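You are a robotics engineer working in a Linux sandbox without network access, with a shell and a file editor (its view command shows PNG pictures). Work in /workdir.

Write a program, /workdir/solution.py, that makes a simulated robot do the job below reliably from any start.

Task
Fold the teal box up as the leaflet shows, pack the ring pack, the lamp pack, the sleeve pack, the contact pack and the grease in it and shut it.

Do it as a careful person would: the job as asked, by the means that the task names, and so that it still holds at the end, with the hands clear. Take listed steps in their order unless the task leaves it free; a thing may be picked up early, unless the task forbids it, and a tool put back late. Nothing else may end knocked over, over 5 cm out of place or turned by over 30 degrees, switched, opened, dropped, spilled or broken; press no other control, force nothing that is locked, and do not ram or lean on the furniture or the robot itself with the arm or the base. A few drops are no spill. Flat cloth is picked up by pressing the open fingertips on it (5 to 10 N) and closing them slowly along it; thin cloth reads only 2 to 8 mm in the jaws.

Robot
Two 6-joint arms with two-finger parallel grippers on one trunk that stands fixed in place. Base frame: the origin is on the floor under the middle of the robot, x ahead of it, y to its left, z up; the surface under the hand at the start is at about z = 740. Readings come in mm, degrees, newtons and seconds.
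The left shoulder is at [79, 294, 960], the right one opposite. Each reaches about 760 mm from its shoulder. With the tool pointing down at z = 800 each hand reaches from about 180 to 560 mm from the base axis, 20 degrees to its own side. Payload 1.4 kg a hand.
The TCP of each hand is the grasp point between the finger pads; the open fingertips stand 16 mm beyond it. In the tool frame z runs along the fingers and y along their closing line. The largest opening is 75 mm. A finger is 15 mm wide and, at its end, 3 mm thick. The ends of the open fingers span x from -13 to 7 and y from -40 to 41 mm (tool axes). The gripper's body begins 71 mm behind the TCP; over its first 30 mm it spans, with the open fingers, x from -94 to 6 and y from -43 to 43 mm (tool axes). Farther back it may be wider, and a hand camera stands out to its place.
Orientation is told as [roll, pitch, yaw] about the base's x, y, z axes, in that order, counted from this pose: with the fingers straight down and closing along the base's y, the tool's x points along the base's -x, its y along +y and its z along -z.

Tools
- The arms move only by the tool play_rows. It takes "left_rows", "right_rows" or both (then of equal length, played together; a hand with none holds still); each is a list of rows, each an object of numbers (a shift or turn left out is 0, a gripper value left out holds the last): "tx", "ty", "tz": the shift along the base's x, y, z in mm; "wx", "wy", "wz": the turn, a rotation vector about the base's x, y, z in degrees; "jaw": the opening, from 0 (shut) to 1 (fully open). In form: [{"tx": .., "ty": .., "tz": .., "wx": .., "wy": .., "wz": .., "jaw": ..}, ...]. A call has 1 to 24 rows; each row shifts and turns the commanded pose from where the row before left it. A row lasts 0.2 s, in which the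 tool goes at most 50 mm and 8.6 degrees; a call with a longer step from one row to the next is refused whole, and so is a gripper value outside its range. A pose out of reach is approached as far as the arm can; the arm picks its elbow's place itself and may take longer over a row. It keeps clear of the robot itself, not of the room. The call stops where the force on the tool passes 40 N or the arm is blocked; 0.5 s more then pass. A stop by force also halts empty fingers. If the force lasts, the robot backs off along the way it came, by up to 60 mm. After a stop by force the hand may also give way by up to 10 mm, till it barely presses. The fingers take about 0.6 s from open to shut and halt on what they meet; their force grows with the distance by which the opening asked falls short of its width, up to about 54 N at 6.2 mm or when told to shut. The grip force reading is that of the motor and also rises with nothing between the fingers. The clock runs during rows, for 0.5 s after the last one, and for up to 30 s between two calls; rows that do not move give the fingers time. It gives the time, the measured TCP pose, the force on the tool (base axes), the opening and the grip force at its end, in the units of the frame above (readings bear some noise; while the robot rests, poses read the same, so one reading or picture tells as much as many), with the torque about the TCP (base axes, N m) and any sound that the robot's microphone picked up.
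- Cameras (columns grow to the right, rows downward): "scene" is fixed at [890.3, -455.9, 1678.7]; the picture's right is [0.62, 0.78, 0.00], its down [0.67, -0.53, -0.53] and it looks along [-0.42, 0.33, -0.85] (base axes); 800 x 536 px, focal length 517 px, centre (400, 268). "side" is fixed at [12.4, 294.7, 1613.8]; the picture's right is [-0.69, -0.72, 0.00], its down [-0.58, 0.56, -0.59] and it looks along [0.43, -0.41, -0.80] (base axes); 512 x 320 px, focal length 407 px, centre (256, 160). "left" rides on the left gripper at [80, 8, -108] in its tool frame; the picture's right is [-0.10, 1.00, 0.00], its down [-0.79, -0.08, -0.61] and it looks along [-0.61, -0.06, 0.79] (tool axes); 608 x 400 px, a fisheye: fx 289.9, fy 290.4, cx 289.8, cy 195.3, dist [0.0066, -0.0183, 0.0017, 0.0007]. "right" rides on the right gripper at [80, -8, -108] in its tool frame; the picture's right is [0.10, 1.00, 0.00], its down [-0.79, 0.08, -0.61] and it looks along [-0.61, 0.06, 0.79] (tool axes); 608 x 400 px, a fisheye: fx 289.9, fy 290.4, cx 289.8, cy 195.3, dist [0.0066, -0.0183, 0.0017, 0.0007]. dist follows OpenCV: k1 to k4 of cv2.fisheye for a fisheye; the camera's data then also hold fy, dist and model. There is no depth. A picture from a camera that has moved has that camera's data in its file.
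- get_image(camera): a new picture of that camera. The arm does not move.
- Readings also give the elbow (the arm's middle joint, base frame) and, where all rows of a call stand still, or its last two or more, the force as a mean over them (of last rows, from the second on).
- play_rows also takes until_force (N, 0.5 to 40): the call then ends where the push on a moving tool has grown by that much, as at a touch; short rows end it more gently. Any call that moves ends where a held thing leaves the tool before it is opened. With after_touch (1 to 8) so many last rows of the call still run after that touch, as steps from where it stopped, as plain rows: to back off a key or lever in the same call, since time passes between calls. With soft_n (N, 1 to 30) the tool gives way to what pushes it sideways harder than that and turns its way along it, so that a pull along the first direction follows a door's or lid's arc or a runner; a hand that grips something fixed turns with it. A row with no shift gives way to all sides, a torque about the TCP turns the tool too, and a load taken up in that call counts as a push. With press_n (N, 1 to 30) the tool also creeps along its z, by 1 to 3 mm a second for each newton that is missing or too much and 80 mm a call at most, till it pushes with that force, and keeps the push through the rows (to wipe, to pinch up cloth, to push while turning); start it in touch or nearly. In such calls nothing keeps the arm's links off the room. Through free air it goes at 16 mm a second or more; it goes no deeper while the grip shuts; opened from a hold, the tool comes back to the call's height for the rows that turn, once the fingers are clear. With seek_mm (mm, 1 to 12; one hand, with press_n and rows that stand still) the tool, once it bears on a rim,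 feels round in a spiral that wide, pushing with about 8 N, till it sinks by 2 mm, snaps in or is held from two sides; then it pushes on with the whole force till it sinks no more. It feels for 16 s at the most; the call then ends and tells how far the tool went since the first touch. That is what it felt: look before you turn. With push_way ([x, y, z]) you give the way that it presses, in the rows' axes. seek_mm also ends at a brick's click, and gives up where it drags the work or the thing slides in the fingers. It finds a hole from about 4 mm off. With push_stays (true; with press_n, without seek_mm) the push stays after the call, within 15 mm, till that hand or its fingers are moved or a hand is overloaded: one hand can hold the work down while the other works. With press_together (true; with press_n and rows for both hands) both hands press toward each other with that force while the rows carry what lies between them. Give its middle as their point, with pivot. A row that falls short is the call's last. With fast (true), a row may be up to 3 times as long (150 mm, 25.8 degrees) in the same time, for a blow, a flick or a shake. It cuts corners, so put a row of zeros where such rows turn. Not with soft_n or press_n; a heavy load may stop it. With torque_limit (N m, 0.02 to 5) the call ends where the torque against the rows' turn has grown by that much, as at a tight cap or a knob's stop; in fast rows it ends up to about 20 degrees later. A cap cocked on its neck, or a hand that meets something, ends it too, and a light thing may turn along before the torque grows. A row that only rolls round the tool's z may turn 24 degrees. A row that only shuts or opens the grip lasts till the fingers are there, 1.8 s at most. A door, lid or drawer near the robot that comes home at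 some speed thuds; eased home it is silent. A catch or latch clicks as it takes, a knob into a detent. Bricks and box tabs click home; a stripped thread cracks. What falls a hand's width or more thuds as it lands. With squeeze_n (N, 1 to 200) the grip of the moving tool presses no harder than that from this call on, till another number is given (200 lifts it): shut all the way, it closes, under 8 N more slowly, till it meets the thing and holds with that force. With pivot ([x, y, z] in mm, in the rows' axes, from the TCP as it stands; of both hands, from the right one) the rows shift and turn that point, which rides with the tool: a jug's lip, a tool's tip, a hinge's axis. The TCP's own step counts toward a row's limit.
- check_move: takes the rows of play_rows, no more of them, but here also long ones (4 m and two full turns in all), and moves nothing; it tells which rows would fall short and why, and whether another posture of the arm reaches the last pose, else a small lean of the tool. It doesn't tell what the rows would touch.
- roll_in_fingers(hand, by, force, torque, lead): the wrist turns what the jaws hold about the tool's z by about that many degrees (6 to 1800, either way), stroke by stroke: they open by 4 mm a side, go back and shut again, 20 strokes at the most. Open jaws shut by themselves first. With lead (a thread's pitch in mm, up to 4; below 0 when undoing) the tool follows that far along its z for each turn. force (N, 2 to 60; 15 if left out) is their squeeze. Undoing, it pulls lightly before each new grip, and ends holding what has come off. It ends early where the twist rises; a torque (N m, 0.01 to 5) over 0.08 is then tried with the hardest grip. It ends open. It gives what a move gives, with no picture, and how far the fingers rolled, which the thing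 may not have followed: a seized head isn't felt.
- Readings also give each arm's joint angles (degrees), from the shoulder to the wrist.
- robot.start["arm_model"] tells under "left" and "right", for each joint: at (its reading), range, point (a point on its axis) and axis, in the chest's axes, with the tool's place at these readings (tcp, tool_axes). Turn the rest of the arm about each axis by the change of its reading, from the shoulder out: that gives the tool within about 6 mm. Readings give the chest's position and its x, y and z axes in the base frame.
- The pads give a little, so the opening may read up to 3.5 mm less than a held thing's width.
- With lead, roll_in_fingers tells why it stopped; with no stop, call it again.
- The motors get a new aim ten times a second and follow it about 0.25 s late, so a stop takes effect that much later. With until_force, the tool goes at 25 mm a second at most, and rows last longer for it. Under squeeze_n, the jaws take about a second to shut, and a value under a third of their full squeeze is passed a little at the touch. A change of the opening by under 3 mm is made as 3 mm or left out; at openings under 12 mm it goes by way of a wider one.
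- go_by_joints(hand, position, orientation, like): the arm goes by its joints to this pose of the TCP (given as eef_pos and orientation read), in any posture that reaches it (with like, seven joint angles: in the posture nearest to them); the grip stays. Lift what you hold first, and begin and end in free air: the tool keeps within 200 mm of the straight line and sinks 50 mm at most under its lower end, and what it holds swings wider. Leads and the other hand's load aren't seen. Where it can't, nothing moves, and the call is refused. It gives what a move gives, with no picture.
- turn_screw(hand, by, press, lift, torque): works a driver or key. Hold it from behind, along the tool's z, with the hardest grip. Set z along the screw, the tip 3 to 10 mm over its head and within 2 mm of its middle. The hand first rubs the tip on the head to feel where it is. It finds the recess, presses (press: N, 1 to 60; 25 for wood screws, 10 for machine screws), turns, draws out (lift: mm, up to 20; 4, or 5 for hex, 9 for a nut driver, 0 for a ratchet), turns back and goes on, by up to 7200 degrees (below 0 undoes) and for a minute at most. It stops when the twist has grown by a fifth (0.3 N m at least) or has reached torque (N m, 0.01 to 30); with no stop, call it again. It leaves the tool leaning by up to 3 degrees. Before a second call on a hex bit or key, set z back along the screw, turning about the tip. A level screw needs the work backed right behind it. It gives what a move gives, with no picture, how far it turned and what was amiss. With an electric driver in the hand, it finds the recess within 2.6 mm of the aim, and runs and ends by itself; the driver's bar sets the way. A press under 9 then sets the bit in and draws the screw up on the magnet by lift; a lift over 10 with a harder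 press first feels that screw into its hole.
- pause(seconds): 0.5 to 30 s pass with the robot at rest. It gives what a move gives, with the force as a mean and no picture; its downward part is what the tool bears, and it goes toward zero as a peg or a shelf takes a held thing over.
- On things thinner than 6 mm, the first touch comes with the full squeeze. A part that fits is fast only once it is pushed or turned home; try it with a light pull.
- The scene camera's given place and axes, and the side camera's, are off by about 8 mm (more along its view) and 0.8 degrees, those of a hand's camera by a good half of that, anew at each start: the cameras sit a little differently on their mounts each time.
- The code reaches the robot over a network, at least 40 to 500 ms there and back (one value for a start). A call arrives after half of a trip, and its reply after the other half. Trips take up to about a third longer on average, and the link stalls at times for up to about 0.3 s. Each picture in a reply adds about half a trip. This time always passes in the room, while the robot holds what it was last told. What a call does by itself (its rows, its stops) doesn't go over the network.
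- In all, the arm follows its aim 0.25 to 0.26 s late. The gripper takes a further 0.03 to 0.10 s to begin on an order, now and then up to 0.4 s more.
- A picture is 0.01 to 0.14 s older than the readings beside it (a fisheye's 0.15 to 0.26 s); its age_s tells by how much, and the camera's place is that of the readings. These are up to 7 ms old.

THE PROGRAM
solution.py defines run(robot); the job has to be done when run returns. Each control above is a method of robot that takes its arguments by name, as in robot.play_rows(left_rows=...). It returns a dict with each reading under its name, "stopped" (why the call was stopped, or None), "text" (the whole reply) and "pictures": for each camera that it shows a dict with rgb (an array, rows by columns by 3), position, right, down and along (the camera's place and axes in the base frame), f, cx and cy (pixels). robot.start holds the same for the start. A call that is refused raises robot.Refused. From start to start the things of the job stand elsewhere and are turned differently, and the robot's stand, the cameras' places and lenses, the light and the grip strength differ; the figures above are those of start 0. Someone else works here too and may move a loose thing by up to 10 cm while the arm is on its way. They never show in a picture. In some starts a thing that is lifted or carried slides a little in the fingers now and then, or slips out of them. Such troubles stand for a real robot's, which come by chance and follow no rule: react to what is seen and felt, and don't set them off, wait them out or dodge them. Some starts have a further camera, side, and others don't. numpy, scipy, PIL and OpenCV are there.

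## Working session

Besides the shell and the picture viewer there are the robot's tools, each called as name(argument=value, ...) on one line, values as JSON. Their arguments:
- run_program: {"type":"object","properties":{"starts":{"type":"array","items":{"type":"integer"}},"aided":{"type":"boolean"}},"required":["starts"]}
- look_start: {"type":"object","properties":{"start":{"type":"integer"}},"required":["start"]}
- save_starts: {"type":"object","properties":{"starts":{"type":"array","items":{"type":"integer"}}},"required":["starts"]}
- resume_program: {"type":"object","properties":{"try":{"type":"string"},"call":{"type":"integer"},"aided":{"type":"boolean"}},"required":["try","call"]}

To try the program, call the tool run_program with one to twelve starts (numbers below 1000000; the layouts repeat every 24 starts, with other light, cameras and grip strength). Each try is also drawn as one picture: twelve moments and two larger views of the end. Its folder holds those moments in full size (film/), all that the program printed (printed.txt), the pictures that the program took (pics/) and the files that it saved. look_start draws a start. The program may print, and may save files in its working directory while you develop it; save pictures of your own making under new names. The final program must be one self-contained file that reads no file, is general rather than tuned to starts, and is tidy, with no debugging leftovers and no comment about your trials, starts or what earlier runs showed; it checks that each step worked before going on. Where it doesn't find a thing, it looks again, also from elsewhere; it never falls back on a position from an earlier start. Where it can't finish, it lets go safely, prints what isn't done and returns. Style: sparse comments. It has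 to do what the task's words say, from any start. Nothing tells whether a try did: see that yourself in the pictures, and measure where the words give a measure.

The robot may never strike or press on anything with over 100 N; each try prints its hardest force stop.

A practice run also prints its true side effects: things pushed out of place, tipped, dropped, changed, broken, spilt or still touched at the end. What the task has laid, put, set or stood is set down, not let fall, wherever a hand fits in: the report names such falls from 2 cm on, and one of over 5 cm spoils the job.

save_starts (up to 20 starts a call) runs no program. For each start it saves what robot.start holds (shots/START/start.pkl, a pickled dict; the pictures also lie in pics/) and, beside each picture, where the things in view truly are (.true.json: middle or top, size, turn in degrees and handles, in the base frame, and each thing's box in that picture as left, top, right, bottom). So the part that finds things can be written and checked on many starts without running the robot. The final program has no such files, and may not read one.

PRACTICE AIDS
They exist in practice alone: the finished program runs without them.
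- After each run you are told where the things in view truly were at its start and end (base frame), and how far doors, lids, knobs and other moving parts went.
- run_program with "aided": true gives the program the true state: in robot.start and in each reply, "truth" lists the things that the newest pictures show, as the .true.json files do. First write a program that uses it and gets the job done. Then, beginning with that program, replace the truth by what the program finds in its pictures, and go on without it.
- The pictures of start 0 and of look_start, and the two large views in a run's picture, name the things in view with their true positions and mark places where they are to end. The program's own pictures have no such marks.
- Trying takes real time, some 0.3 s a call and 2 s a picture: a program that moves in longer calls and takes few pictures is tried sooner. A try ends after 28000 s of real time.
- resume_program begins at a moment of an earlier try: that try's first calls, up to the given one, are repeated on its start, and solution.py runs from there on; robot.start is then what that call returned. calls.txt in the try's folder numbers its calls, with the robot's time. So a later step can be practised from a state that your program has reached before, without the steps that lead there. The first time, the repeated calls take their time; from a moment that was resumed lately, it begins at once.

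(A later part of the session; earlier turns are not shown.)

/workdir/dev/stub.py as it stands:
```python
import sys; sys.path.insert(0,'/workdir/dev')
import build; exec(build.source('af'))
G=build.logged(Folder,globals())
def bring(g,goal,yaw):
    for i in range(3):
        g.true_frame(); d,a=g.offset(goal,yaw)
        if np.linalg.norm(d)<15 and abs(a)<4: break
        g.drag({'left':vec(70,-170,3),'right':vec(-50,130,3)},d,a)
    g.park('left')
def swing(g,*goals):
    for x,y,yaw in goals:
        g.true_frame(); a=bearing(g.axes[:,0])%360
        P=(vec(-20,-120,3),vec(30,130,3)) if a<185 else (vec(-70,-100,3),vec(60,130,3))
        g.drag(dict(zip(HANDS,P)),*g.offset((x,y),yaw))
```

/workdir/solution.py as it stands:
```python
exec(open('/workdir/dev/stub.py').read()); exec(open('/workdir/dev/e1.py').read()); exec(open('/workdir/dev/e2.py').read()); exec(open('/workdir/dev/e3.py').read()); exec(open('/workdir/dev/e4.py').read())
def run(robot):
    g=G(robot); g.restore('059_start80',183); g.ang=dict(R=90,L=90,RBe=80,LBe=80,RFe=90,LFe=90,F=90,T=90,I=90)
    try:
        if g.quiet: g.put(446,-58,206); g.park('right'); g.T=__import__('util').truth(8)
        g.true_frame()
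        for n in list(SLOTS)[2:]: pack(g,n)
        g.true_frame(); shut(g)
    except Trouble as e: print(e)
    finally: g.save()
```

```bash
cd /workdir; for r in 045_start80 047_start80 048_start80 050_start80; do echo == $r; cut -c1-190 runs/$r/out.txt; done | head -150
```

```text
== 045_start80
#1 park t=2 l[330 331 182] e[0 1 2] F[0 -1 1] o75/0 r[330 -330 181] e[0 0 1] F[4 0 2] o75/0 | 505,21,161 
#2 drag t=5 l[72 -173 55] e[2 -3 2] F[0 0 0] o0/36 r[-48 131 54] e[2 1 1] F[6 6 1] o0/42 | 505,21,161 
#3 go t=10 l[139 177 3] e[1 -13 -70] F[-4 -1 5] o0/36 r[-128 357 2] e[8 -4 -71] F[2 -3 8] o0/42 | 445,-178,181 
#4 go t=12 l[137 189 70] e[0 -1 -3] F[-1 0 -1] o0/36 r[-136 361 69] e[1 0 -4] F[0 1 -2] o0/43 | 441,-187,182 
#5 drag t=14 l[68 -170 50] e[-2 0 -3] F[5 -5 0] o0/36 r[-51 129 52] e[-1 -1 -1] F[1 1 0] o0/42 | 441,-187,182 
#6 go t=18 l[94 -138 70] e[0 1 -3] F[0 0 0] o0/36 r[-75 135 70] e[1 -1 -3] F[1 1 -3] o0/42 | 439,-201,186 
#7 drag t=19 l[70 -166 57] e[0 4 4] F[1 -1 1] o0/36 r[-51 127 53] e[-1 -3 0] F[-5 1 0] o0/42 | 439,-201,186 
#8 go t=23 l[78 -165 71] e[1 -1 -2] F[-1 1 -1] o0/36 r[-68 125 71] e[1 1 -2] F[-1 0 -2] o0/42 | 443,-201,188 
#9 park t=26 l[53 -538 181] e[0 2 1] F[-5 1 1] o0/36 | 443,-201,188 
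#10 crease t=28 r[-123 -153 88] e[1 -1 5] F[-7 -3 1] o75/0 | 443,-201,188 
#11 go t=30 r[-125 -149 3] e[-1 -13 5] F[-2 -5 4] o75/0 | 443,-201,188 
#12 go t=32 r[-121 -77 0] e[5 -3 -3] F[-3 -1 16] o75/0 | 443,-201,188 
#13 go t=34 r[-121 -78 0] e[5 -3 -3] F[-2 -2 16] o68/6 | 443,-200,189 
#14 crease t=38 r[-123 -69 -11] e[3 5 -14] F[3 -3 8] o20/0 | 443,-205,189 LFe=12
#15 go t=41 r[-123 -75 66] e[3 -1 -7] F[5 1 -2] o75/0 | 443,-207,189 
#16 crease t=42 r[-124 -153 85] e[0 -1 1] F[11 6 -1] o75/0 | 443,-207,189 
#17 go t=45 r[-127 -150 3] e[-3 -14 5] F[-3 -5 4] o75/2 | 443,-207,189 
#18 go t=47 r[-124 -78 0] e[4 -3 -3] F[2 1 15] o75/0 | 443,-207,189 
#19 go t=49 r[-124 -80 1] e[4 -5 -2] F[1 -2 14] o60/9 | 443,-204,189 
#20 crease t=51 r[-126 -84 5] e[2 -9 2] F[-4 -3 10] o54/6 | 444,-208,190 LFe=66
#21 go t=54 r[-125 -75 67] e[3 0 -6] F[-8 0 -1] o75/0 | 444,-208,190 LFe=30
#22 crease t=56 r[123 -154 78] e[-1 -1 -5] F[-5 -2 -1] o75/0 | 444,-208,190 
#23 go t=59 r[123 -149 3] e[-1 -13 5] F[-1 -4 4] o75/0 | 444,-208,190 
#24 go t=61 r[121 -78 3] e[-2 -3 0] F[-4 0 20] o75/0 | 444,-208,190 
#25 go t=62 r[121 -78 3] e[-2 -4 0] F[-1 0 19] o70/5 | 443,-207,189 
#26 crease t=66 r[120 -65 -9] e[-3 9 -12] F[4 -2 11] o22/0 | 443,-206,189 
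#27 go t=68 r[124 -74 71] e[1 0 -2] F[1 0 -2] o75/0 | 443,-206,189 
#28 crease t=70 r[124 -153 84] e[0 0 0] F[3 3 -1] o75/0 | 443,-206,189 
#29 go t=72 r[120 -149 3] e[-4 -13 5] F[-3 -6 3] o75/0 | 443,-206,189 
#30 go t=74 r[118 -77 3] e[-3 -3 0] F[0 1 17] o75/0 | 443,-206,189 
#31 go t=76 r[118 -77 3] e[-3 -3 0] F[0 0 18] o64/7 | 443,-203,189 
#32 crease t=78 r[119 -80 6] e[-2 -6 3] F[1 -4 12] o55/6 | 444,-207,189 RFe=54
#33 go t=81 r[122 -74 71] e[1 0 -2] F[1 0 -1] o75/0 | 444,-207,189 RFe=23
#34 hold t=84 r[-2 198 85] e[-2 -2 2] F[-4 4 0] o36/0 | 444,-207,189 
#35 go t=87 r[1 199 -2] e[1 -1 -5] F[0 -1 21] o0/0 | 444,-207,189 
#36 ear t=92 l[123 -158 72] e[-2 1 0] F[1 -2 2] o30/0 | 444,-207,189 
#37 go t=94 l[129 -146 35] e[1 -1 0] F[0 -4 5] o30/0 | 444,-207,189 
#38 go t=95 l[134 -118 20] e[-1 0 0] F[1 -3 4] o30/0 | 444,-207,189 
#39 go t=97 l[133 -116 21] e[-1 1 1] F[1 -1 2] o2/55 | 444,-207,189 RFe=28
#40 go t=102 l[88 -92 127] e[3 0 1] F[3 -6 2] o2/56 | 445,-217,189 t23 z795 B=2 F=-3 Lid=21 RBe=-2 RFe=2 T=-1
#41 go t=108 l[82 -80 141] e[10 11 22] F[7 -6 3] o6/55 | 448,-219,189 t28 z800 B=9 F=-2 I=-1 Lid=19 RBe=-21 RFe=-18
#42 go t=109 l[81 -81 139] e[9 9 20] F[6 -6 4] o6/55 | 448,-218,189 t28 z799 Lid=18 RBe=-23 RFe=-20
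#43 go t=114 l[99 -123 135] e[-1 2 -2] F[1 0 1] o22/0 | 446,-206,189 t1 z742 B=-2 LBe=1 Lid=2 RBe=-9 RFe=0 T=1
#44 go t=115 l[100 -123 182] e[0 0 -2] F[-1 1 -3] o22/0 | 446,-206,189 t1 z742 R=85
#45 ear t=118 l[-137 -161 69] e[1 -1 -3] F[9 -3 2] o30/0 | 446,-206,189 t1 z742 I=1
#46 go t=120 l[-134 -148 35] e[2 -2 1] F[0 -1 1] o30/0 | 446,-206,189 t1 z742 
#47 go t=121 l[-132 -126 18] e[3 -9 -2] F[-1 -3 1] o30/0 | 446,-206,189 t1 z742 LFe=26
#48 go t=123 l[-129 -126 14] e[5 -8 -5] F[0 -1 1] o2/56 | 446,-206,189 t1 z742 F=1 LFe=22
#49 go t=128 l[-106 -98 128] e[-21 -6 2] F[-4 2 -2] o2/55 | 435,-206,191 t10 z765 B=2 F=-6 LBe=-2 LFe=17 Lid=9
#50 go t=131 stopped in row 9 (left hand): the held thing left the tool; the commanded pose is now the measured one l[-76 -93 120] e[-4 -2 1] F[0 -1 0] o0/42 | 435,-205,191 t1 z743 B=-3 LBe=
a move was stopped
== 047_start80
#62 go t=170 l[0 -249 56] e[0 1 -4] F[-1 1 -1] o40/0 r[-1 60 97] e[-1 -2 -3] F[1 0 -3] o0/0 | 437,-201,190 LBe=78 L=72 RBe=77 RFe=72 R=72
#63 front t=173 r[124 59 93] e[0 0 0] F[-4 2 1] o45/0 | 437,-201,190 LFe=77
#64 go t=174 r[105 36 31] e[-3 1 2] F[-4 0 0] o45/0 | 437,-201,190 
#65 go t=176 r[106 35 30] e[-3 0 2] F[1 0 1] o2/55 | 438,-202,190 R=76
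#66 go t=178 r[109 39 52] e[2 1 -2] F[4 -3 -1] o2/55 | 434,-203,190 t5 z759 R=74
#67 front t=180 l[22 -239 46] e[0 1 1] F[-1 1 1] o0/42 | 434,-203,190 t5 z759 
#68 go t=182 l[23 -181 12] e[1 -1 2] F[0 -1 1] o0/43 | 434,-203,190 t5 z759 
#69 go t=185 l[23 -181 14] e[1 -3 -6] F[-1 0 -2] o0/42 r[112 35 28] e[4 0 -1] F[2 0 14] o2/55 | 435,-202,189 F=10 I=4 R=76 T=5
#70 go t=188 l[23 -108 90] e[1 -3 -2] F[3 -6 -1] o0/42 | 435,-202,189 F=70 I=6 LFe=82 RFe=83 T=8
#71 go t=191 r[101 36 29] e[0 1 -1] F[2 0 14] o2/55 | 435,-203,189 RFe=89 R=91 T=7
#72 go t=192 l[21 -47 85] e[-1 3 8] F[-3 2 4] o58/0 | 435,-203,189 F=90 I=14 LFe=101 L=73 RFe=90 T=36
#73 go t=194 l[21 -41 65] e[-1 1 9] F[1 -3 6] o51/0 | 435,-203,189 I=13 LFe=109 L=81 T=64
#74 go t=196 l[18 -47 47] e[-4 5 19] F[2 -1 6] o40/1 | 435,-203,189 LFe=105 L=92 T=88
#75 go t=198 l[18 -60 38] e[-4 8 22] F[2 -4 6] o23/3 | 436,-203,189 I=46 LFe=92 L=89 T=90
#76 go t=200 l[18 -77 36] e[-4 6 20] F[1 -2 6] o14/54 | 436,-203,189 I=61 LFe=90 L=90 T=98
#77 go t=202 l[17 -73 36] e[-5 10 20] F[1 -2 3] o50/0 | 436,-203,189 F=86 I=42 LFe=89 L=89 RFe=89 T=82
== 048_start80
#78 go t=206 l[23 -67 0] e[1 3 -8] F[1 -4 4] o53/1 | 436,-203,189 F=87 I=54 LFe=89 L=89 RBe=77 RFe=90 R=91 T=85
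#79 go t=208 l[21 -75 2] e[-1 3 -7] F[-3 4 -2] o24/9 | 434,-199,190 F=89 I=72 LFe=90 T=90
#80 go t=210 l[21 -83 3] e[-1 0 -6] F[-1 5 -2] o9/48 | 434,-198,190 F=90 I=109 T=71
#81 go t=212 l[22 -85 3] e[0 -2 -6] F[-2 2 0] o40/0 | 434,-198,190 T=70
#82 go t=214 l[21 -87 102] e[-1 -4 -8] F[2 -3 -2] o40/0 r[102 55 110] e[1 -5 0] F[0 -1 -3] o35/0 | 435,-199,190 
#83 park t=217 l[18 -540 177] e[-2 2 -3] F[4 0 -1] o40/0 | 435,-199,190 LBe=78
== 050_start80
#96 park t=249 l[15 -536 178] e[-5 2 -2] F[-7 1 1] o0/37 | 434,-198,189 B=-1 F=90 I=99 LBe=78 RBe=77 RFe=90 R=89 T=80
#97 hold t=252 r[30 -83 140] e[0 0 3] F[-7 -2 0] o0/41 | 434,-198,189 L=89
#98 go t=255 ['heard: click, click'] r[28 -84 57] e[-2 -1 0] F[-3 -1 16] o0/42 | 434,-198,189 
#99 go t=257 r[32 -84 53] e[2 -1 -4] F[-2 0 26] o0/42 | 434,-198,189 B=0
#100 go t=260 r[34 -82 48] e[4 1 -9] F[-2 0 30] o0/42 | 434,-198,189 I=98 T=82
#101 go t=263 r[2 151 153] e[2 1 3] F[8 -3 -3] o0/42 | 434,-198,189 Lid=3
#102 take_front t=266 l[79 -83 93] e[0 1 0] F[-2 6 1] o44/0 | 434,-198,189 I=97
#103 go t=267 l[46 -83 27] e[1 0 1] F[2 -4 0] o44/0 | 434,-198,189 
#104 go t=270 l[45 -81 27] e[0 2 1] F[0 0 0] o9/55 | 434,-197,189 t0 z743 I=99 T=81
#105 go t=273 l[53 -139 26] e[0 5 0] F[0 1 0] o40/0 | 421,-138,192 B=-1 T=80
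#106 go t=274 l[23 -83 28] e[-2 0 2] F[6 -8 1] o40/0 | 421,-138,192 
#107 go t=276 l[23 -83 25] e[-2 1 -1] F[1 -2 0] o9/55 | 420,-135,192 t0 z743 I=100 Lid=4 T=81
#108 go t=278 l[8 -93 64] e[-1 -4 -3] F[8 -8 0] o9/55 | 429,-127,192 t21 z790 
#109 bend t=281 r[127 225 183] e[-1 -1 0] F[-2 2 2] o64/0 | 429,-127,192 t21 z790 
#110 go t=283 r[94 234 136] e[0 0 3] F[1 0 1] o64/0 | 429,-127,192 t21 z790 
#111 go t=285 r[76 229 144] e[-2 -3 2] F[2 0 0] o2/55 | 432,-122,194 t21 z788 Lid=6 Rw=36 T=80
#112 go t=288 l[32 -83 39] e[0 1 -2] F[-5 7 -1] o9/55 r[87 242 33] e[-3 2 5] F[6 -3 3] o2/55 | 417,-135,191 t10 z759 B=-2 Lid=2 Rw=122
#113 go t=292 r[132 241 65] e[-2 2 -1] F[-2 3 -3] o30/0 | 418,-133,192 t10 z759 Lid=3 Rw=62
#114 go t=293 r[132 241 103] e[1 0 -2] F[0 0 -4] o30/0 | 418,-134,192 t10 z759 
#115 go t=294 l[26 -82 27] e[1 1 1] F[5 -9 0] o9/56 | 418,-137,191 t1 z744 
#116 go t=296 l[-7 -89 29] e[-1 -1 0] F[6 -6 -1] o9/55 | 427,-130,177 t1 z745 
#117 go t=297 l[24 -84 29] e[-1 -1 3] F[2 -1 0] o9/55 | 428,-130,176 t1 z745 
#118 go t=298 l[25 -88 27] e[0 -1 -2] F[-2 2 0] o9/55 | 426,-129,177 t7 z754 
#119 bend t=300 stopped in row 6 (right hand): the arm was blocked; the commanded pose is now the measured one ['the right forearm leant on something, up to 12 N', 'stops so far: 1'] r[56 30
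#120 go t=302 stopped in row 3 (right hand): the arm was blocked; the commanded pose is now the measured one ['the right forearm leant on something, up to 31 N', 'stops so far: 2'] r[58 304 
a move was stopped
```

View /workdir/start0/pics/000_scene.png

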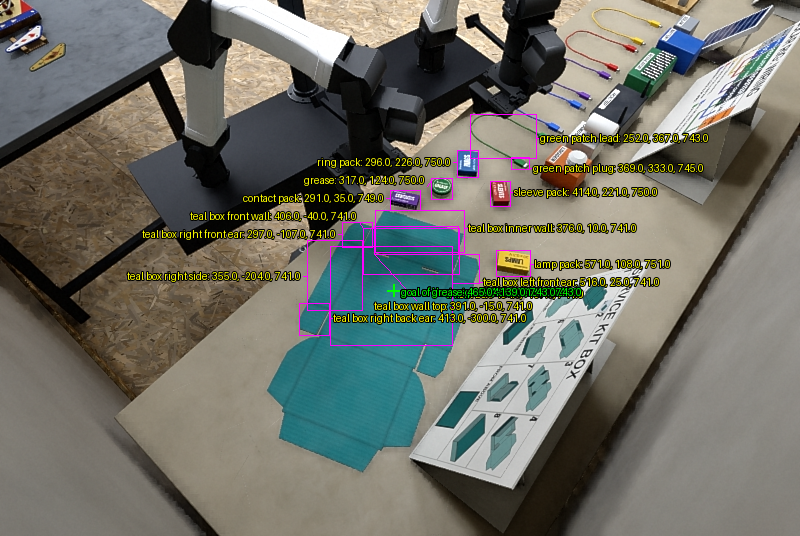

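```bash
cd /workdir; for r in 043_start80 052_start80 053_start80 ; do echo == $r; cut -c1-170 runs/$r/out.txt; done | head -120
```

```text
== 043_start80
#39 hold t=103 l[0 -169 84] e[0 1 1] F[-5 5 -1] o0/42 | 439,-201,191 t1 z742 B=-2 F=1 I=1 Lid=2 RBe=-1 T=1
#40 go t=106 l[0 -173 0] e[0 -3 -3] F[0 -1 18] o0/41 | 439,-201,191 t1 z742 F=0 I=0 LFe=2 RFe=8 T=0
#41 go t=108 r[0 199 95] e[0 -1 -5] F[4 -2 -2] o0/0 | 439,-201,191 t1 z742 Lid=3
slant (6.0, 230, 40)
#42 sweep_ear t=112 r[-146 126 93] e[-2 3 2] F[-8 3 -1] o0/0 | 439,-201,191 t1 z742 LBe=-2 L=81
#43 go t=117 r[-76 51 16] e[1 1 0] F[2 0 0] o0/0 | 437,-201,190 B=0 LBe=146 L=74
#44 go t=119 r[-25 74 93] e[1 -1 -3] F[-1 0 -2] o0/0 | 437,-201,190 LBe=78
slant (7.5, 240, 40)
#45 sweep_ear t=121 r[141 124 91] e[-3 1 0] F[-1 0 -3] o0/0 | 437,-201,190 R=76
#46 go t=126 r[73 53 15] e[-4 3 -1] F[-1 0 -1] o0/0 | 437,-201,190 B=-1 RBe=144 R=66
#47 go t=128 r[27 75 93] e[1 0 -3] F[2 0 -4] o0/0 | 437,-201,190 RBe=77
#48 hold t=130 r[0 61 85] e[0 -1 2] F[-4 2 0] o0/0 | 437,-201,190 
#49 go t=133 r[1 63 0] e[1 1 -3] F[0 -1 22] o0/0 | 437,-201,190 B=0
#50 go t=135 l[1 -170 96] e[1 0 -4] F[0 -2 -1] o0/42 | 437,-201,190 
slant (7.5, 120, 40)
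#51 sweep_ear t=137 l[-143 -124 95] e[0 -1 4] F[9 -7 0] o0/41 | 437,-201,190 Lid=5
#52 go t=142 l[-77 -52 19] e[0 -1 3] F[-1 2 1] o0/42 | 437,-201,190 LFe=144 L=72
#53 go t=144 l[-24 -77 91] e[1 -2 -5] F[-2 3 -2] o0/41 | 437,-201,190 LFe=77
slant (12.0, 90, 40)
#54 sweep_ear t=146 l[143 -125 86] e[0 -2 -5] F[-4 6 -2] o0/41 | 437,-201,190 
#55 go t=151 l[76 -52 18] e[-2 -1 2] F[0 -1 1] o0/42 | 437,-201,190 RFe=136 R=72
#56 go t=153 l[26 -77 90] e[0 -2 -6] F[-1 2 -2] o0/41 | 437,-201,190 RFe=72
#57 fric t=156 l[2 -209 80] e[2 1 0] F[-3 3 0] o40/0 | 437,-201,190 
#58 go t=161 l[2 -190 -3] e[2 8 -3] F[4 -9 6] o41/3 | 437,-201,190 
#59 go t=163 l[2 -187 -2] e[2 12 -2] F[0 -12 6] o41/6 r[4 59 -1] e[4 -3 -4] F[-3 7 22] o0/0 | 437,-201,190 
#60 go t=166 l[-2 -93 91] e[-2 29 13] F[3 -4 -1] o40/0 r[1 63 0] e[1 1 -3] F[-1 0 21] o0/0 | 437,-201,190 
#61 go t=168 l[1 -247 34] e[1 2 -1] F[-7 5 -2] o40/0 | 437,-201,190 
#62 roll_over t=170 l[10 -240 47] e[0 0 2] F[-2 1 -2] o0/42 | 437,-201,190 
#63 go t=172 l[11 -170 14] e[1 -2 2] F[1 -2 3] o0/42 | 437,-201,190 
#64 go t=176 l[14 -53 65] e[4 -2 -11] F[1 -3 0] o62/0 | 437,-201,190 
#65 go t=179 l[15 -84 8] e[5 -32 -21] F[1 -3 1] o40/0 | 437,-201,190 
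#66 go t=181 l[10 -71 11] e[0 -3 -6] F[0 -1 -1] o23/0 | 437,-201,190 
#67 go t=183 l[10 -85 9] e[0 -2 -5] F[-1 1 -1] o0/43 | 437,-201,190 
#68 go t=185 l[10 -85 9] e[0 -2 -5] F[-1 2 0] o51/0 | 437,-201,190 
== 052_start80
#116 go t=297 l[-56 -184 26] e[-1 2 -3] F[3 -3 -1] o9/55 | 436,-30,163 t1 z743 F=90 I=100 L=89 Lid=3 RBe=77 RFe=90 R=89 T=80
#117 go t=298 l[23 -82 26] e[-2 1 0] F[-1 0 0] o9/54 | 436,-30,163 t1 z743 
#118 go t=300 l[24 -94 24] e[-1 -1 -2] F[5 -1 2] o9/55 | 438,-23,163 t19 z770 
#119 bend t=302 r[4 343 188] e[1 1 0] F[1 1 -1] o64/0 | 438,-23,163 t19 z770 
#120 go t=304 r[-2 311 140] e[-2 1 2] F[-1 1 1] o64/0 | 438,-23,163 t19 z770 Rw=62
#121 go t=306 r[0 300 145] e[0 7 -1] F[-1 4 1] o2/55 | 438,-23,163 t19 z769 Lid=5 Flap=41
#122 go t=310 l[25 -84 25] e[0 0 -1] F[1 0 -1] o9/55 r[-1 280 31] e[-1 -8 -1] F[3 1 2] o2/55 | 435,-29,163 t2 z744 Lid=4 Flap=130
#123 go t=313 r[3 321 79] e[3 0 -1] F[3 -2 -1] o30/0 | 435,-28,163 t2 z744 Flap=66
#124 go t=314 r[5 321 120] e[2 0 1] F[0 -2 -1] o30/0 | 435,-28,163 t2 z744 
#125 go t=316 l[24 -84 26] e[-1 -1 0] F[2 -1 1] o9/56 | 437,-26,163 t0 z744 
#126 go t=318 l[-36 -82 29] e[-2 -1 0] F[13 -3 0] o9/55 | 459,-39,140 t1 z746 
#127 go t=319 l[23 -85 29] e[-2 -2 3] F[-2 -1 0] o9/55 | 460,-39,140 t1 z746 
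#128 go t=321 l[64 -84 73] e[-2 -1 0] F[-3 0 0] o9/55 | 436,-23,140 t45 z813 
#129 bend t=324 r[-71 256 213] e[0 2 -3] F[-3 -2 0] o64/0 | 436,-23,139 t45 z813 Lw=1
#130 go t=325 r[-65 239 161] e[0 -1 3] F[-2 -2 2] o64/0 | 436,-23,139 t45 z813 Flap=65
#131 go t=328 r[-46 242 162] e[-1 2 4] F[-2 0 3] o2/55 | 436,-23,139 t43 z812 Lw=39 Lid=-4
#132 go t=331 l[20 -87 32] e[-6 -1 3] F[-1 0 -1] o9/55 r[-80 231 65] e[-1 -5 2] F[0 0 3] o2/55 | 465,-42,142 t7 z761 B=-4 Lw=135 Lid=-2
#133 go t=335 r[-108 229 112] e[2 0 -2] F[0 0 -2] o30/0 | 463,-39,140 t6 z759 Lw=70 Lid=-1
#134 go t=336 r[-108 230 151] e[0 1 -1] F[0 1 -2] o30/0 | 463,-39,140 t6 z759 
#135 go t=338 l[22 -86 27] e[-3 -2 1] F[3 -1 -1] o9/55 | 461,-37,140 t2 z745 
#136 go t=341 l[35 -13 28] e[-6 -1 -1] F[5 -1 -1] o9/55 | 467,-90,182 t2 z745 Lid=1
#137 go t=342 l[20 -80 28] e[-5 3 2] F[0 -1 1] o9/55 | 467,-90,182 t2 z745 
lay 9.0 [90, 20, 0]
#138 lay t=344 r[-140 231 88] e[2 1 2] F[11 0 0] o0/42 | 467,-90,182 t2 z745 LBe=78
#139 go t=349 r[-78 230 12] e[-10 0 5] F[-2 0 4] o0/42 | 463,-89,180 t2 z745 Lw=128 Lid=0
#140 go t=354 r[-77 229 9] e[-9 -1 2] F[-1 0 6] o0/42 | 463,-89,180 t2 z745 Lw=129
#141 go t=356 r[-117 230 88] e[0 0 -3] F[0 1 -1] o0/43 | 464,-90,181 t2 z744 Lw=73
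lay 10.013400994709059 [90, 0, 0]
#142 lay t=360 r[-2 349 88] e[-2 1 3] F[9 -4 0] o0/43 | 464,-90,181 t2 z744 
#143 go t=363 r[-1 290 13] e[-1 17 6] F[4 3 7] o0/42 | 466,-84,181 t1 z744 Flap=124
#144 go t=368 r[0 294 3] e[0 20 -4] F[0 3 4] o0/42 | 468,-82,181 t1 z743 Flap=109
#145 go t=371 r[0 323 88] e[0 0 -3] F[-2 1 1] o0/42 | 467,-83,182 t1 z743 Flap=69
lay 12.0 [90, -10, 0]
#146 lay t=374 r[144 231 87] e[2 1 1] F[-2 2 0] o0/42 | 467,-84,182 t1 z744 
#147 go t=378 r[84 228 1] e[16 -2 -6] F[2 0 2] o0/42 | 477,-82,185 t1 z744 I=101 Lid=1 Rw=87
#148 go t=383 r[85 230 0] e[17 0 -7] F[2 0 5] o0/42 | 477,-82,185 t1 z744 
#149 go t=386 r[119 230 91] e[2 0 -1] F[0 1 -2] o0/43 | 476,-82,185 t1 z743 Rw=62
== 053_start80
#138 go t=344 l[24 -83 91] e[-1 0 -5] F[1 -1 -2] o40/0 | 467,-90,182 F=90 I=100 L=89 RBe=77 RFe=90 Rw=62 R=89 T=80
#139 hold t=346 l[7 39 80] e[-3 -1 -3] F[-3 3 0] o0/42 | 467,-90,182 B=-1 LBe=78
#140 go t=350 l[10 34 0] e[0 -6 -3] F[0 -1 13] o0/42 | 465,-88,182 B=0
lay 9.0 [90, 20, 0]
#141 lay t=352 r[-142 235 88] e[0 0 1] F[10 0 -1] o0/42 | 465,-88,182 Lw=70
#142 go t=354 r[-118 234 32] e[-5 -1 0] F[-6 1 -2] o0/42 | 465,-88,182 Lw=78
#143 go t=356 r[-83 234 28] e[-1 -1 -3] F[-7 0 -1] o0/43 | 465,-88,182 Lw=120 Flap=65
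#144 go t=358 r[-71 234 21] e[-2 -1 -1] F[-8 0 2] o0/42 | 465,-88,182 Lw=142
#145 go t=360 r[-65 235 8] e[3 0 0] F[0 0 5] o0/42 | 465,-88,182 Lw=170
#146 go t=365 r[-64 234 5] e[4 -1 -2] F[-1 1 8] o0/43 | 465,-88,182 Lw=172
#147 go t=367 r[-131 235 80] e[1 0 -7] F[0 0 -1] o0/42 | 465,-88,182 Lw=101
lay 10.736473243230686 [90, 0, 0]
#148 lay t=371 r[-1 347 90] e[-1 -1 3] F[8 -3 -1] o0/42 | 465,-88,182 
#149 go t=373 r[2 321 30] e[2 3 -2] F[1 2 0] o0/43 | 465,-88,182 Flap=70
#150 go t=374 r[1 288 30] e[1 0 -2] F[-2 4 0] o0/42 | 465,-88,182 Flap=116
#151 go t=376 r[2 276 19] e[2 1 -3] F[-2 4 1] o0/42 | 465,-88,182 Flap=144
#152 go t=378 r[2 273 9] e[2 -1 1] F[-6 1 3] o0/42 | 465,-88,182 Flap=166
#153 go t=382 r[2 273 5] e[2 -1 -3] F[-2 0 7] o0/43 | 465,-88,182 Flap=172
#154 go t=385 r[2 337 83] e[2 -1 -3] F[0 1 -2] o0/42 | 465,-88,182 Flap=100
lay 12.0 [90, -10, 0]
#155 lay t=388 r[142 235 86] e[0 0 0] F[-4 1 0] o0/42 | 465,-88,182 
#156 go t=391 r[119 234 32] e[7 -1 0] F[4 0 2] o0/42 | 465,-88,182 Rw=65
#157 go t=392 r[89 233 30] e[7 -2 -1] F[3 0 2] o0/42 | 465,-88,182 Rw=111
#158 go t=394 r[85 233 29] e[11 -2 -3] F[10 -2 3] o0/42 | 465,-88,182 Rw=117
#159 go t=395 r[81 233 30] e[10 -2 -2] F[5 0 -1] o0/42 | 466,-87,182 I=99 Rw=118
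#160 go t=396 r[69 233 20] e[11 -2 -2] F[7 0 4] o0/43 | 466,-86,183 Rw=145
#161 go t=398 r[65 235 9] e[2 0 2] F[0 0 6] o0/42 | 466,-86,183 Rw=167
#162 go t=403 r[66 235 6] e[2 0 -2] F[-1 0 7] o0/42 | 466,-86,183 Rw=172
#163 go t=406 r[134 233 86] e[2 -2 -1] F[1 0 -3] o0/42 | 466,-86,183 Rw=100
```

```bash
cd /workdir; for r in 059_start80 065_start80 ; do echo == $r; cut -c1-170 runs/$r/out.txt; done | head -110; ls runs/065_start80 runs/065_start80/film; cat start0/pics/000_left.json | head -50
```

```text
== 059_start80
#138 go t=344 l[24 -83 91] e[-1 0 -5] F[1 -1 -2] o40/0 | 467,-90,182 F=90 I=100 L=89 RBe=77 RFe=90 Rw=62 R=89 T=80
#139 hold t=346 l[7 38 81] e[-3 -2 -2] F[4 -5 0] o0/42 | 467,-90,182 B=-1 LBe=78
#140 go t=350 l[8 36 0] e[-2 -4 -3] F[-3 2 13] o0/42 | 466,-88,182 B=0
lay 9.0 [90, 20, 0]
#141 lay t=352 r[-142 235 88] e[0 0 1] F[10 0 -1] o0/42 | 466,-88,182 Lw=70
#142 go t=354 r[-118 234 32] e[-6 -1 0] F[-5 1 -1] o0/42 | 466,-88,182 Lw=78
#143 go t=356 r[-83 234 28] e[-1 -1 -3] F[1 1 1] o0/42 | 466,-88,182 Lw=120 Flap=65
#144 go t=358 r[-71 234 22] e[-2 -1 -1] F[1 1 3] o0/42 | 466,-88,182 Lw=141
#145 go t=360 r[-65 234 8] e[3 -1 0] F[-4 -1 4] o0/43 | 466,-88,181 Lw=170
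#146 go t=363 r[-63 234 5] e[5 -1 -2] F[-1 1 8] o0/42 | 466,-88,181 Lw=172
#147 go t=366 r[-131 235 80] e[2 0 -6] F[2 0 -2] o0/42 | 466,-88,181 Lw=99
lay 10.736473243230686 [90, 0, 0]
#148 lay t=370 r[-2 348 91] e[-2 0 4] F[-8 2 1] o0/42 | 466,-88,181 
#149 go t=372 r[2 321 31] e[2 3 -1] F[-1 2 0] o0/42 | 466,-88,181 Flap=71
#150 go t=373 r[2 289 30] e[2 1 -2] F[-1 4 1] o0/42 | 466,-88,181 Flap=115
#151 go t=375 r[1 277 20] e[1 2 -2] F[-4 4 2] o0/42 | 466,-88,181 Flap=143
#152 go t=377 r[1 338 83] e[1 0 -3] F[2 -1 -2] o0/42 | 466,-88,181 Flap=74
lay 12.0 [90, -10, 0]
#153 lay t=380 r[141 233 87] e[-1 -2 1] F[-3 1 0] o0/42 | 466,-88,181 
#154 go t=383 r[118 234 32] e[6 -1 1] F[-2 0 1] o0/43 | 466,-88,181 Rw=66
#155 go t=384 r[88 234 32] e[6 -1 0] F[1 0 3] o0/42 | 467,-87,182 Rw=104
#156 go t=385 r[83 234 32] e[7 -1 0] F[5 -2 4] o0/42 | 467,-86,183 Rw=106
#157 go t=387 r[68 233 23] e[5 -2 0] F[9 0 4] o0/42 | 467,-86,183 Rw=138
#158 go t=389 r[62 234 11] e[-3 -1 4] F[-3 0 4] o0/42 | 467,-86,183 Rw=162
#159 go t=392 r[66 234 7] e[0 -1 -1] F[-2 0 6] o0/42 | 467,-86,183 Rw=169
#160 go t=395 r[133 233 87] e[1 -2 0] F[1 0 -2] o0/42 | 467,-86,183 Rw=96
#161 go t=397 l[7 37 91] e[-3 -3 -2] F[-3 2 -1] o0/42 | 467,-86,183 
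#162 take_front t=400 l[39 -82 96] e[-1 2 -3] F[-8 7 0] o44/0 | 467,-86,183 
#163 go t=401 l[23 -83 30] e[-2 1 4] F[-5 6 0] o44/0 | 467,-86,183 
#164 go t=403 l[24 -82 28] e[-1 1 2] F[0 0 1] o9/55 | 467,-85,183 
#165 go t=404 l[24 -84 27] e[-1 -1 1] F[1 -1 10] o9/55 | 467,-85,183 
slant (10.5, 260, 32)
#166 back_ear t=410 r[-96 130 93] e[-2 1 2] F[9 -1 -1] o0/42 | 467,-85,183 
#167 go t=414 r[-93 49 23] e[-1 3 7] F[6 2 1] o0/43 | 469,-83,183 LBe=172
#168 go t=417 r[-28 50 93] e[-1 0 -3] F[-2 1 -1] o0/42 | 470,-83,183 LBe=94
slant (12.0, 270, 32)
#169 back_ear t=419 r[94 128 91] e[0 -1 0] F[-5 0 0] o0/42 | 470,-83,183 
#170 go t=424 r[90 47 17] e[-2 1 1] F[-5 2 0] o0/42 | 466,-83,181 RBe=168
#171 go t=426 r[25 49 93] e[-1 -1 -3] F[2 -1 -4] o0/42 | 466,-83,181 RBe=92
#172 go t=427 l[24 -83 28] e[-1 0 2] F[6 -7 0] o9/54 | 466,-83,182 
#173 park t=430 r[141 240 181] e[-3 -2 1] F[-6 -1 3] o0/42 | 466,-83,182 
#174 go t=432 l[75 -86 30] e[-4 2 -2] F[-2 2 1] o9/55 | 444,-63,203 
#175 go t=433 l[21 -76 29] e[-3 3 1] F[-1 2 1] o9/55 | 444,-63,203 
#176 go t=435 l[22 -88 30] e[-3 1 1] F[-3 3 3] o9/55 | 442,-57,204 t19 z769 
#177 raise_back t=438 r[123 237 138] e[-2 0 2] F[-2 4 -1] o0/43 | 442,-57,204 t19 z769 
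#178 go t=441 r[61 219 18] e[-1 -1 2] F[2 -2 1] o0/42 | 442,-56,204 t19 z769 B=-2
#179 go t=443 l[18 -73 29] e[-7 6 1] F[0 -1 6] o9/55 r[63 218 36] e[1 -2 -5] F[0 1 -2] o0/42 | 453,-63,206 t3 z746 Lid=9 Flap=73 T=81
#180 go t=446 r[52 99 126] e[-3 5 -3] F[-2 2 -1] o0/42 | 456,-57,208 t2 z744 Lid=10 T=80
#181 go t=451 r[49 73 129] e[-6 8 3] F[-1 4 1] o0/42 | 454,-57,207 t1 z743 Flap=72
#182 go t=455 l[31 -87 30] e[-3 1 1] F[1 -2 0] o9/54 r[89 267 146] e[-1 -3 -4] F[-1 -1 -2] o0/42 | 446,-58,206 Lid=1
#183 go t=457 l[26 -79 102] e[1 0 -6] F[1 -4 -2] o40/0 | 446,-58,206 I=99
#184 shut t=460 l[14 -84 98] e[-1 0 -3] F[-2 3 0] o65/0 | 446,-58,206 
#185 go t=462 l[13 -83 80] e[-2 1 2] F[0 -1 2] o65/0 | 446,-58,206 
#186 go t=464 l[13 -87 52] e[-2 -3 -4] F[-1 2 9] o65/0 | 446,-58,206 
#187 shut t=466 r[122 245 143] e[-3 -2 -2] F[-3 4 -1] o0/42 | 446,-58,206 
#188 go t=468 r[59 228 28] e[-3 -2 3] F[4 -2 3] o0/42 | 446,-58,206 B=39
#189 go t=472 r[52 128 147] e[-3 1 -2] F[-2 3 0] o0/42 | 448,-59,207 t1 z743 Lid=5
#190 go t=473 r[34 64 151] e[-6 8 2] F[0 3 2] o0/43 | 448,-59,207 t1 z743 Lid=17
#191 go t=475 r[2 30 135] e[-18 18 17] F[2 4 3] o0/43 | 447,-58,206 B=91 Lid=37 Flap=70
#192 go t=476 r[-9 34 129] e[-29 31 23] F[4 6 4] o0/42 | 447,-58,206 
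#193 go t=478 r[-17 37 122] e[-37 41 29] F[0 7 7] o0/42 | 447,-58,206 
#194 go t=479 r[-21 40 117] e[-41 47 33] F[2 10 9] o0/42 | 447,-58,206 
#195 go t=480 r[-26 41 113] e[-46 51 37] F[0 9 10] o0/42 | 447,-58,206 
#196 go t=484 l[14 -148 76] e[0 2 -4] F[-1 3 -1] o65/0 | 406,-4,221 Lid=38 Flap=83 RBe=94
#197 go t=485 r[-2 -5 84] e[-22 8 28] F[5 4 12] o0/43 | 407,2,222 Flap=92
#198 go t=491 r[0 -5 79] e[-20 9 24] F[4 3 20] o0/42 | 407,2,222 Lid=39 Flap=96
#199 go t=493 r[0 -5 79] e[-20 9 24] F[3 2 20] o0/43 | 407,3,223 
#200 go t=495 r[-8 -4 97] e[-8 0 7] F[2 -1 2] o0/42 | 400,12,223 B=85 Lid=28 RBe=92
#201 go t=498 r[-11 -4 192] e[-3 0 -4] F[1 0 -2] o0/42 | 378,36,222 Lid=24 Flap=74
#202 shut t=502 | 378,36,222 
#203 shut t=512 | 378,36,222 
#204 shut t=543 | 377,36,222 
== 065_start80
sleeve pack (np.float64(6.555110297012004), 'left', 21, np.float64(107.0), 0)
#184 pack t=459 l[-87 -294 104] e[-2 1 -3] F[-4 5 -1] o58/0 | 446,-58,206 B=39 F=90 Lw=99 Lid=1 Flap=72 RBe=92 Rw=96 T=80
#185 go t=461 l[-86 -294 43] e[-1 1 1] F[-3 3 0] o58/0 | 446,-58,206 I=99
#186 go t=462 l[-86 -294 8] e[-1 0 1] F[0 0 0] o58/0 | 446,-58,206 
#187 go t=466 l[-85 -296 6] e[-1 -1 -1] F[1 0 0] o35/16 | 446,-58,206 
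#188 go t=468 l[-86 -295 102] e[-2 -1 -5] F[0 1 -1] o35/17 | 446,-58,206 
#189 pack t=471 l[-58 -29 107] e[-2 -2 0] F[7 -11 -2] o35/16 | 446,-58,206 LBe=94 L=89 RFe=90
#190 go t=473 l[-58 -27 66] e[-2 0 3] F[-1 3 1] o35/16 | 446,-58,206 
#191 go t=475 l[-56 -28 6] e[0 -1 -1] F[0 0 1] o35/16 | 446,-58,206 
#192 go t=478 l[-57 -28 106] e[-1 -1 -12] F[-2 2 0] o44/0 | 446,-58,206 
sleeve pack [-59.2 -32.3  13. ] -91.0 0
contact pack (9.3, 'left', 14, np.float64(399.0), 0)
#193 pack t=480 l[-177 -325 104] e[-1 -1 -3] F[-7 3 -1] o54/0 | 446,-58,206 
#194 go t=482 l[-179 -323 45] e[-3 1 3] F[-3 1 1] o54/0 | 446,-58,206 
#195 go t=483 l[-174 -324 7] e[2 0 0] F[-1 -1 1] o54/0 | 446,-58,206 
#196 go t=488 l[-173 -324 5] e[2 -1 -2] F[-1 0 0] o0/0 | 446,-58,206 
#197 go t=490 l[-175 -325 102] e[0 -1 -5] F[5 -2 -2] o0/0 | 446,-58,206 
contact pack (9.3, 'left', 14, np.float64(401.0), 0)
#198 pack t=491 l[-148 -391 105] e[-1 1 -2] F[-6 1 0] o54/0 | 446,-58,206 
#199 go t=493 l[-149 -392 42] e[-2 0 0] F[-1 0 1] o54/0 | 446,-58,206 
#200 go t=495 l[-147 -392 8] e[-1 1 1] F[1 -1 1] o54/0 | 446,-58,206 
#201 go t=498 l[-146 -391 7] e[1 1 0] F[0 0 1] o31/16 | 446,-58,206 
#202 go t=500 l[-146 -391 104] e[1 1 -3] F[0 0 -2] o31/16 | 446,-58,206 
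#203 pack t=503 l[58 -23 108] e[1 3 0] F[3 -10 -2] o31/16 | 446,-58,206 R=89
#204 go t=504 l[58 -24 65] e[1 2 3] F[1 -2 2] o31/16 | 446,-58,206 
#205 go t=506 l[56 -27 9] e[-1 -1 1] F[0 0 2] o31/16 | 446,-58,206 
#206 go t=509 l[56 -27 108] e[-1 -1 -10] F[-2 6 -3] o40/0 | 446,-58,206 
contact pack [ 54.4 -32.1  12. ] -91.0 0
lamp pack (8.95, 'left', 21, np.float64(26.0), 0)
#207 pack t=512 l[-272 -347 103] e[-2 1 -4] F[-8 2 1] o62/0 | 446,-58,206 
#208 go t=514 l[-272 -347 44] e[-2 1 2] F[-8 1 0] o62/0 | 446,-58,206 
#209 go t=515 l[-270 -348 7] e[0 0 0] F[0 1 0] o62/0 | 446,-58,206 
#210 go t=519 l[-269 -347 5] e[1 1 -2] F[1 -1 0] o39/16 | 446,-58,206 
#211 go t=521 l[-269 -347 99] e[1 1 -8] F[3 -1 -2] o39/16 | 446,-58,206 
#212 pack t=523 l[2 -26 108] e[1 -1 2] F[-3 6 1] o39/17 | 446,-58,206 
#213 go t=525 l[1 -23 62] e[0 2 1] F[1 -3 0] o39/17 | 446,-58,206 
runs/065_start80:
calls.txt
film
film.png
log.pkl
out.txt
printed.txt
solution.py
states.pkl

runs/065_start80/film:
00_455s.png
01_455s.png
02_480s.png
03_480s.png
04_506s.png
05_506s.png
06_534s.png
07_534s.png
08_565s.png
09_565s.png
10_585s.png
11_585s.png
{"position": [258.8, 213.5, 1087.5], "right": [0.0953, 0.9954, 0.0019], "down": [0.7776, -0.0756, 0.6243], "along": [0.6216, -0.058, -0.7812], "f": 289.9, "cx": 289.8, "cy": 195.3, "fy": 290.4, "dist": [0.0066, -0.0183, 0.0017, 0.0007], "model": "fisheye", "age_s": 0.201}
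```

```bash
cd /workdir; tail -n +40 runs/065_start80/out.txt | cut -c1-170; for r in 041 042 043 044 045 047 048 049 050 052 053 055 059; do echo "== $r"; cat runs/${r}_start80/solution.py | grep -v '^exec' | cut -c1-330; done
```

```text
#216 shut t=531 l[9 -122 117] e[-1 3 -3] F[-3 5 -2] o70/0 | 446,-58,206 
#217 go t=534 l[8 -87 48] e[-2 1 2] F[1 -2 -2] o70/0 | 446,-58,206 
#218 shut t=535 r[122 246 143] e[-2 -1 -2] F[-3 4 -2] o0/43 | 446,-58,206 
#219 go t=538 r[60 230 27] e[-2 0 2] F[3 0 2] o0/42 | 446,-58,206 
#220 go t=541 r[32 133 172] e[-3 2 -1] F[-3 3 -2] o0/42 | 456,-57,211 t2 z744 Lid=6
#221 go t=543 l[9 -86 48] e[-1 2 2] F[0 -2 0] o70/0 r[8 50 181] e[-7 6 4] F[6 -1 0] o0/42 | 450,-59,206 t2 z745 Lid=17
#222 go t=545 r[4 8 145] e[-8 1 9] F[2 0 1] o0/42 | 447,-58,205 Lid=41
#223 go t=546 l[9 -126 73] e[-1 -1 -3] F[-2 0 -2] o70/0 | 447,-57,205 B=90
#224 go t=548 r[6 -1 116] e[-6 1 4] F[-3 1 2] o0/43 | 447,-57,205 Lid=56
#225 go t=549 r[9 -1 99] e[-3 -1 4] F[3 0 1] o0/42 | 447,-57,205 Lid=65
#226 go t=550 r[9 -2 93] e[-3 -2 3] F[0 0 2] o0/42 | 447,-57,205 Lid=68
#227 go t=552 l[9 -90 79] e[-1 0 2] F[0 1 -1] o70/0 | 447,-57,205 Flap=75
#228 go t=554 l[9 -66 81] e[-1 2 4] F[1 -5 0] o70/0 | 447,-59,205 B=89 Lid=70 Flap=104
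#229 go t=555 r[12 -5 68] e[0 2 -2] F[1 0 2] o0/42 | 448,-62,205 Lid=85 Flap=93
#230 go t=558 l[8 -138 99] e[-2 2 -1] F[-2 2 -2] o70/0 | 448,-62,205 
#231 go t=559 r[14 -8 53] e[2 0 -3] F[1 0 6] o0/43 | 447,-63,205 B=90 Lid=93 Flap=87 R=90
#232 go t=565 r[14 -8 51] e[2 1 -5] F[0 1 10] o0/42 | 447,-63,205 B=89 RBe=93
#233 go t=566 r[14 -8 51] e[2 1 -5] F[0 -1 11] o0/42 | 447,-63,205 
#234 go t=568 r[12 -10 58] e[-3 -2 -3] F[-2 1 0] o0/43 | 447,-63,205 B=88
#235 go t=570 r[9 -10 153] e[-2 -1 -4] F[7 0 -2] o0/42 | 447,-63,205 
#236 shut t=574 | 447,-63,205 
#237 shut t=585 | 447,-63,205 
== 041
def run(robot):
    g=G(robot); g.restore('040_start80',20)
    try:
        for s in (1,-1): g.true_frame(); ear(g,s)
        g.park('left')
    except Trouble: pass
    finally: g.save()
== 042
def run(robot):
    g=G(robot); g.restore('041_start80',30)
    try:
        g.true_frame(); ear(g,-1)
        for s in (-1,1): g.true_frame(); sweep_ear(g,'left',s,-1)
        p=vec(0,-170,3); g.hold('left',p,g.lean('left',p),15); g.go(right=[Way(),Way(vec(0,200,100))])
        for s in (-1,1): g.true_frame(); sweep_ear(g,'right',s,1)
        p=vec(0,200,3); g.hold('right',p,g.lean('right',p),24); g.go(left=[Way(),Way(vec(0,-170,100))])
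        g.true_frame(); fric(g)
        g.park('left')
    except Trouble: pass
    finally: g.save()
== 043
def run(robot):
    g=G(robot); g.restore('042_start80',38)
    try:
        g.true_frame(); p=vec(0,-170,3); g.hold('left',p,g.lean('left',p),18); g.go(right=[Way(),Way(vec(0,200,100))])
        for s in (-1,1): g.true_frame(); sweep_ear(g,'right',s,1)
        g.true_frame(); hold_base(g); g.go(left=[Way(),Way(vec(0,-170,100))]); g.ang=dict(R=80,L=80,RBe=80,LBe=80)
        for s in (-1,1): g.true_frame(); sweep_ear(g,'left',s,-1)
        g.ang=dict(R=80,L=80,RBe=80,LBe=80,RFe=80,LFe=80)
        g.true_frame(); fric(g)
        g.true_frame(); roll_over(g)
    except Trouble: pass
    finally: g.save()
== 044
def run(robot):
    g=G(robot); g.restore('043_start80',61); g.ang=dict(R=80,L=80,RBe=80,LBe=80,RFe=80,LFe=80)
    try:
        g.true_frame(); g.go(left=[Way(vec(0,-250,60))],right=[Way(),Way(vec(0,62,100))]); prise(g)
        g.true_frame(); hold_base(g,18)
        g.true_frame(); roll_over(g)
    except Trouble: pass
    finally: g.save()
== 045
def run(robot):
    g=G(robot); g.cached_cal()
    try:
        top={8:162,56:166,80:170,104:170}[g.no]
        g.park('left','right'); bring(g,(445,-200),190); cracks(g)
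        g.true_frame(); p=vec(0,200,3); g.hold('right',p,g.lean('right',p),24)
        for s in (1,-1): g.true_frame(); ear(g,s,top=top)
        g.ang=dict(R=90,L=90)
        g.true_frame(); p=vec(0,-170,3); g.hold('left',p,g.lean('left',p),18); g.go(right=[Way(),Way(vec(0,200,100))])
        for s in (-1,1): g.true_frame(); sweep_ear(g,'right',s,1)
        g.true_frame(); hold_base(g,18); g.go(left=[Way(),Way(vec(0,-170,100))]); g.ang=dict(R=90,L=90,RBe=80,LBe=80)
        for s in (-1,1): g.true_frame(); sweep_ear(g,'left',s,-1)
        g.go(left=[Way(vec(0,-200,90))],right=[Way(),Way(vec(0,62,100))])
        g.true_frame(); prise(g)
        g.true_frame(); hold_base(g,18)
        g.true_frame(); roll_over(g)
    except Trouble as e: print(e)
    finally: g.save()
== 047
def run(robot):
    g=G(robot); g.restore('043_start80',61); g.ang=dict(R=80,L=80,RBe=80,LBe=80,RFe=80,LFe=80)
    try:
        g.true_frame(); g.go(left=[Way(vec(0,-250,60))],right=[Way(),Way(vec(0,62,100))]); front(g)
    except Trouble as e: print(e)
    finally: g.save()
== 048
def run(robot):
    g=G(robot); g.restore('047_start80',77); x=22
    try:
        R=astride(270,-90,-4,-24)
        g.go(left=[Way(vec(x,-70,36),R,52,at=TIP),Way(vec(x,-70,20),force=-Z*5),Way(vec(x,-70,8),force=-Z*7),Way(force=-Z*7),Way(force=-Z*7)],step=10)
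        g.go(left=[Way(vec(x,-74,9),jaw=36),Way(vec(x,-78,9),jaw=24),Way()],step=10)
        g.go(left=[Way(vec(x,-83,9),jaw=0)]*5,squeeze_n=200)
        g.go(left=[Way(jaw=40)]*4)
        g.go(left=[Way(vec(x,-83,110))],right=[Way(),Way(jaw=35),Way(),Way(),Way(vec(101,60,110))])
        g.park('left')
    except Trouble as e: print(e)
    finally: g.save()
== 049
def run(robot):
    g=G(robot); g.restore('048_start80',83); x=40
    try:
        g.true_frame(); R=astride(270,-90,-3,-24)
        g.fly(left=[Way(vec(x,-83,110),R,40,at=TIP)])
        g.go(left=[Way(vec(x,-83,16))],step=20)
        g.go(left=[Way(jaw=0)]*8,squeeze_n=200)
        for f in (10,20,28): g.go(left=[Way(force=-Z*f)]*3,step=10)
        g.go(left=[Way(),Way(jaw=40),Way(),Way(),Way(vec(x,-83,110))],step=20)
        p=vec(x,-83,58); g.hold('left',p,tool(100,14,120),10)
        for f in (18,26): g.go(left=[Way(force=-Z*f)]*3,step=10)
        g.go(left=[Way(),Way(p+Z*50)])
    except Trouble as e: print(e)
    finally: g.save()
== 050
def run(robot):
    g=G(robot); g.restore('049_start80',95); g.ang=dict(R=90,L=90,RBe=80,LBe=80,RFe=90,LFe=90,F=90,T=90,I=90)
    try:
        g.true_frame(); g.park('left')
        p=vec(30,-83,57); g.hold('right',p,tool(180,5,190),15)
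        for f in (28,36): g.go(right=[Way(force=-Z*f)]*5,step=10)
        g.go(right=[Way(),Way(p+Z*60),Way(vec(0,150,150))])
        w=grip_front(45,-27); take_front(g,w); slide(g,w,(421,-135),193)
        w=grip_front(25,-12); g.go(left=[w]); g.go(left=[Way(jaw=0)]*5)
        bend(g,w,'near',(-19,12),(11,1),0,last=125)
        carry(g,w,(429,-135),177); bend(g,w,'flap',(2,8),(1,2),24)
        carry(g,w,(446,-50),146); bend(g,w,'far',(49,0),(1,7),13,last=135)
    except Trouble as e: print(e)
    finally: g.save()
== 052
def run(robot):
    g=G(robot); g.restore('050_start80',115); g.ang=dict(R=90,L=90,RBe=80,LBe=80,RFe=90,LFe=90,F=90,T=90,I=90)
    try:
        w=grip_front(25,-12)
        if g.quiet: g.put(421,-135,193); g.park('right'); take_front(g,w)
        carry(g,w,(437,-31),164); bend(g,w,'flap',(0,20),(0,2),3)
        carry(g,w,(460,-43),141); bend(g,w,'far',(45,0),(2,7),14,last=135)
        carry(g,w,(465,-90),183)
        for n in ('far','flap','near'): lay(g,n)
    except Trouble as e: print(e)
    finally: g.save()
== 053
def run(robot):
    g=G(robot); g.restore('052_start80',137); g.ang=dict(R=90,L=90,RBe=80,LBe=80,RFe=90,LFe=90,F=90,T=90,I=90)
    try:
        w=grip_front(25,-12)
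        if g.quiet: g.put(465,-90,183); g.park('right'); take_front(g,w)
        g.go(left=[Way(jaw=40)]*3+[Way(w.point+Z*70)]); g.true_frame()
        p=vec(10,40,3); g.hold('left',p,g.lean('left',p),28)
        for n in ('far','flap','near'): lay(g,n)
    except Trouble as e: print(e)
    finally: g.save()
== 055
def run(robot):
    g=G(robot); g.restore('054_start80',167); g.ang=dict(R=90,L=90,RBe=80,LBe=80,RFe=90,LFe=90,F=90,T=90,I=90)
    try:
        w=grip_front(25,-12)
        if g.quiet: g.put(465,-90,183); g.park('right'); take_front(g,w)
        g.go(left=[Way(force=-Z*10)])
        back_ear(g,-1,45); back_ear(g,1,45); g.go(left=[Way()])
        raise_back(g,w); g.go(left=[Way(jaw=40)]*3+[Way(w.point+Z*70)]); g.true_frame(); shut(g)
    except Trouble as e: print(e)
    finally: g.save()
== 059
def run(robot):
    g=G(robot); g.restore('052_start80',137); g.ang=dict(R=90,L=90,RBe=80,LBe=80,RFe=90,LFe=90,F=90,T=90,I=90)
    try:
        w=grip_front(25,-12)
        if g.quiet: g.put(465,-90,183); g.park('right'); take_front(g,w)
        g.go(left=[Way(jaw=40)]*3+[Way(w.point+Z*70)]); g.true_frame()
        p=vec(10,40,3); g.hold('left',p,g.lean('left',p),28)
        for n in ('far','flap','near'): lay(g,n)
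        g.go(left=[Way(),Way(p+Z*90)]); g.true_frame(); take_front(g,w)
        g.go(left=[Way(force=-Z*10)])
        back_ear(g,-1,45); back_ear(g,1,45); g.go(left=[Way()])
        g.true_frame(); w=Way(g.tip('left'),w.R,at=TIP); g.park('right'); carry(g,w,(440,-60),205)
        raise_back(g,w); g.go(left=[Way(jaw=40)]*3+[Way(w.point+Z*80)]); g.true_frame(); shut(g)
    except Trouble as e: print(e)
    finally: g.save()
```

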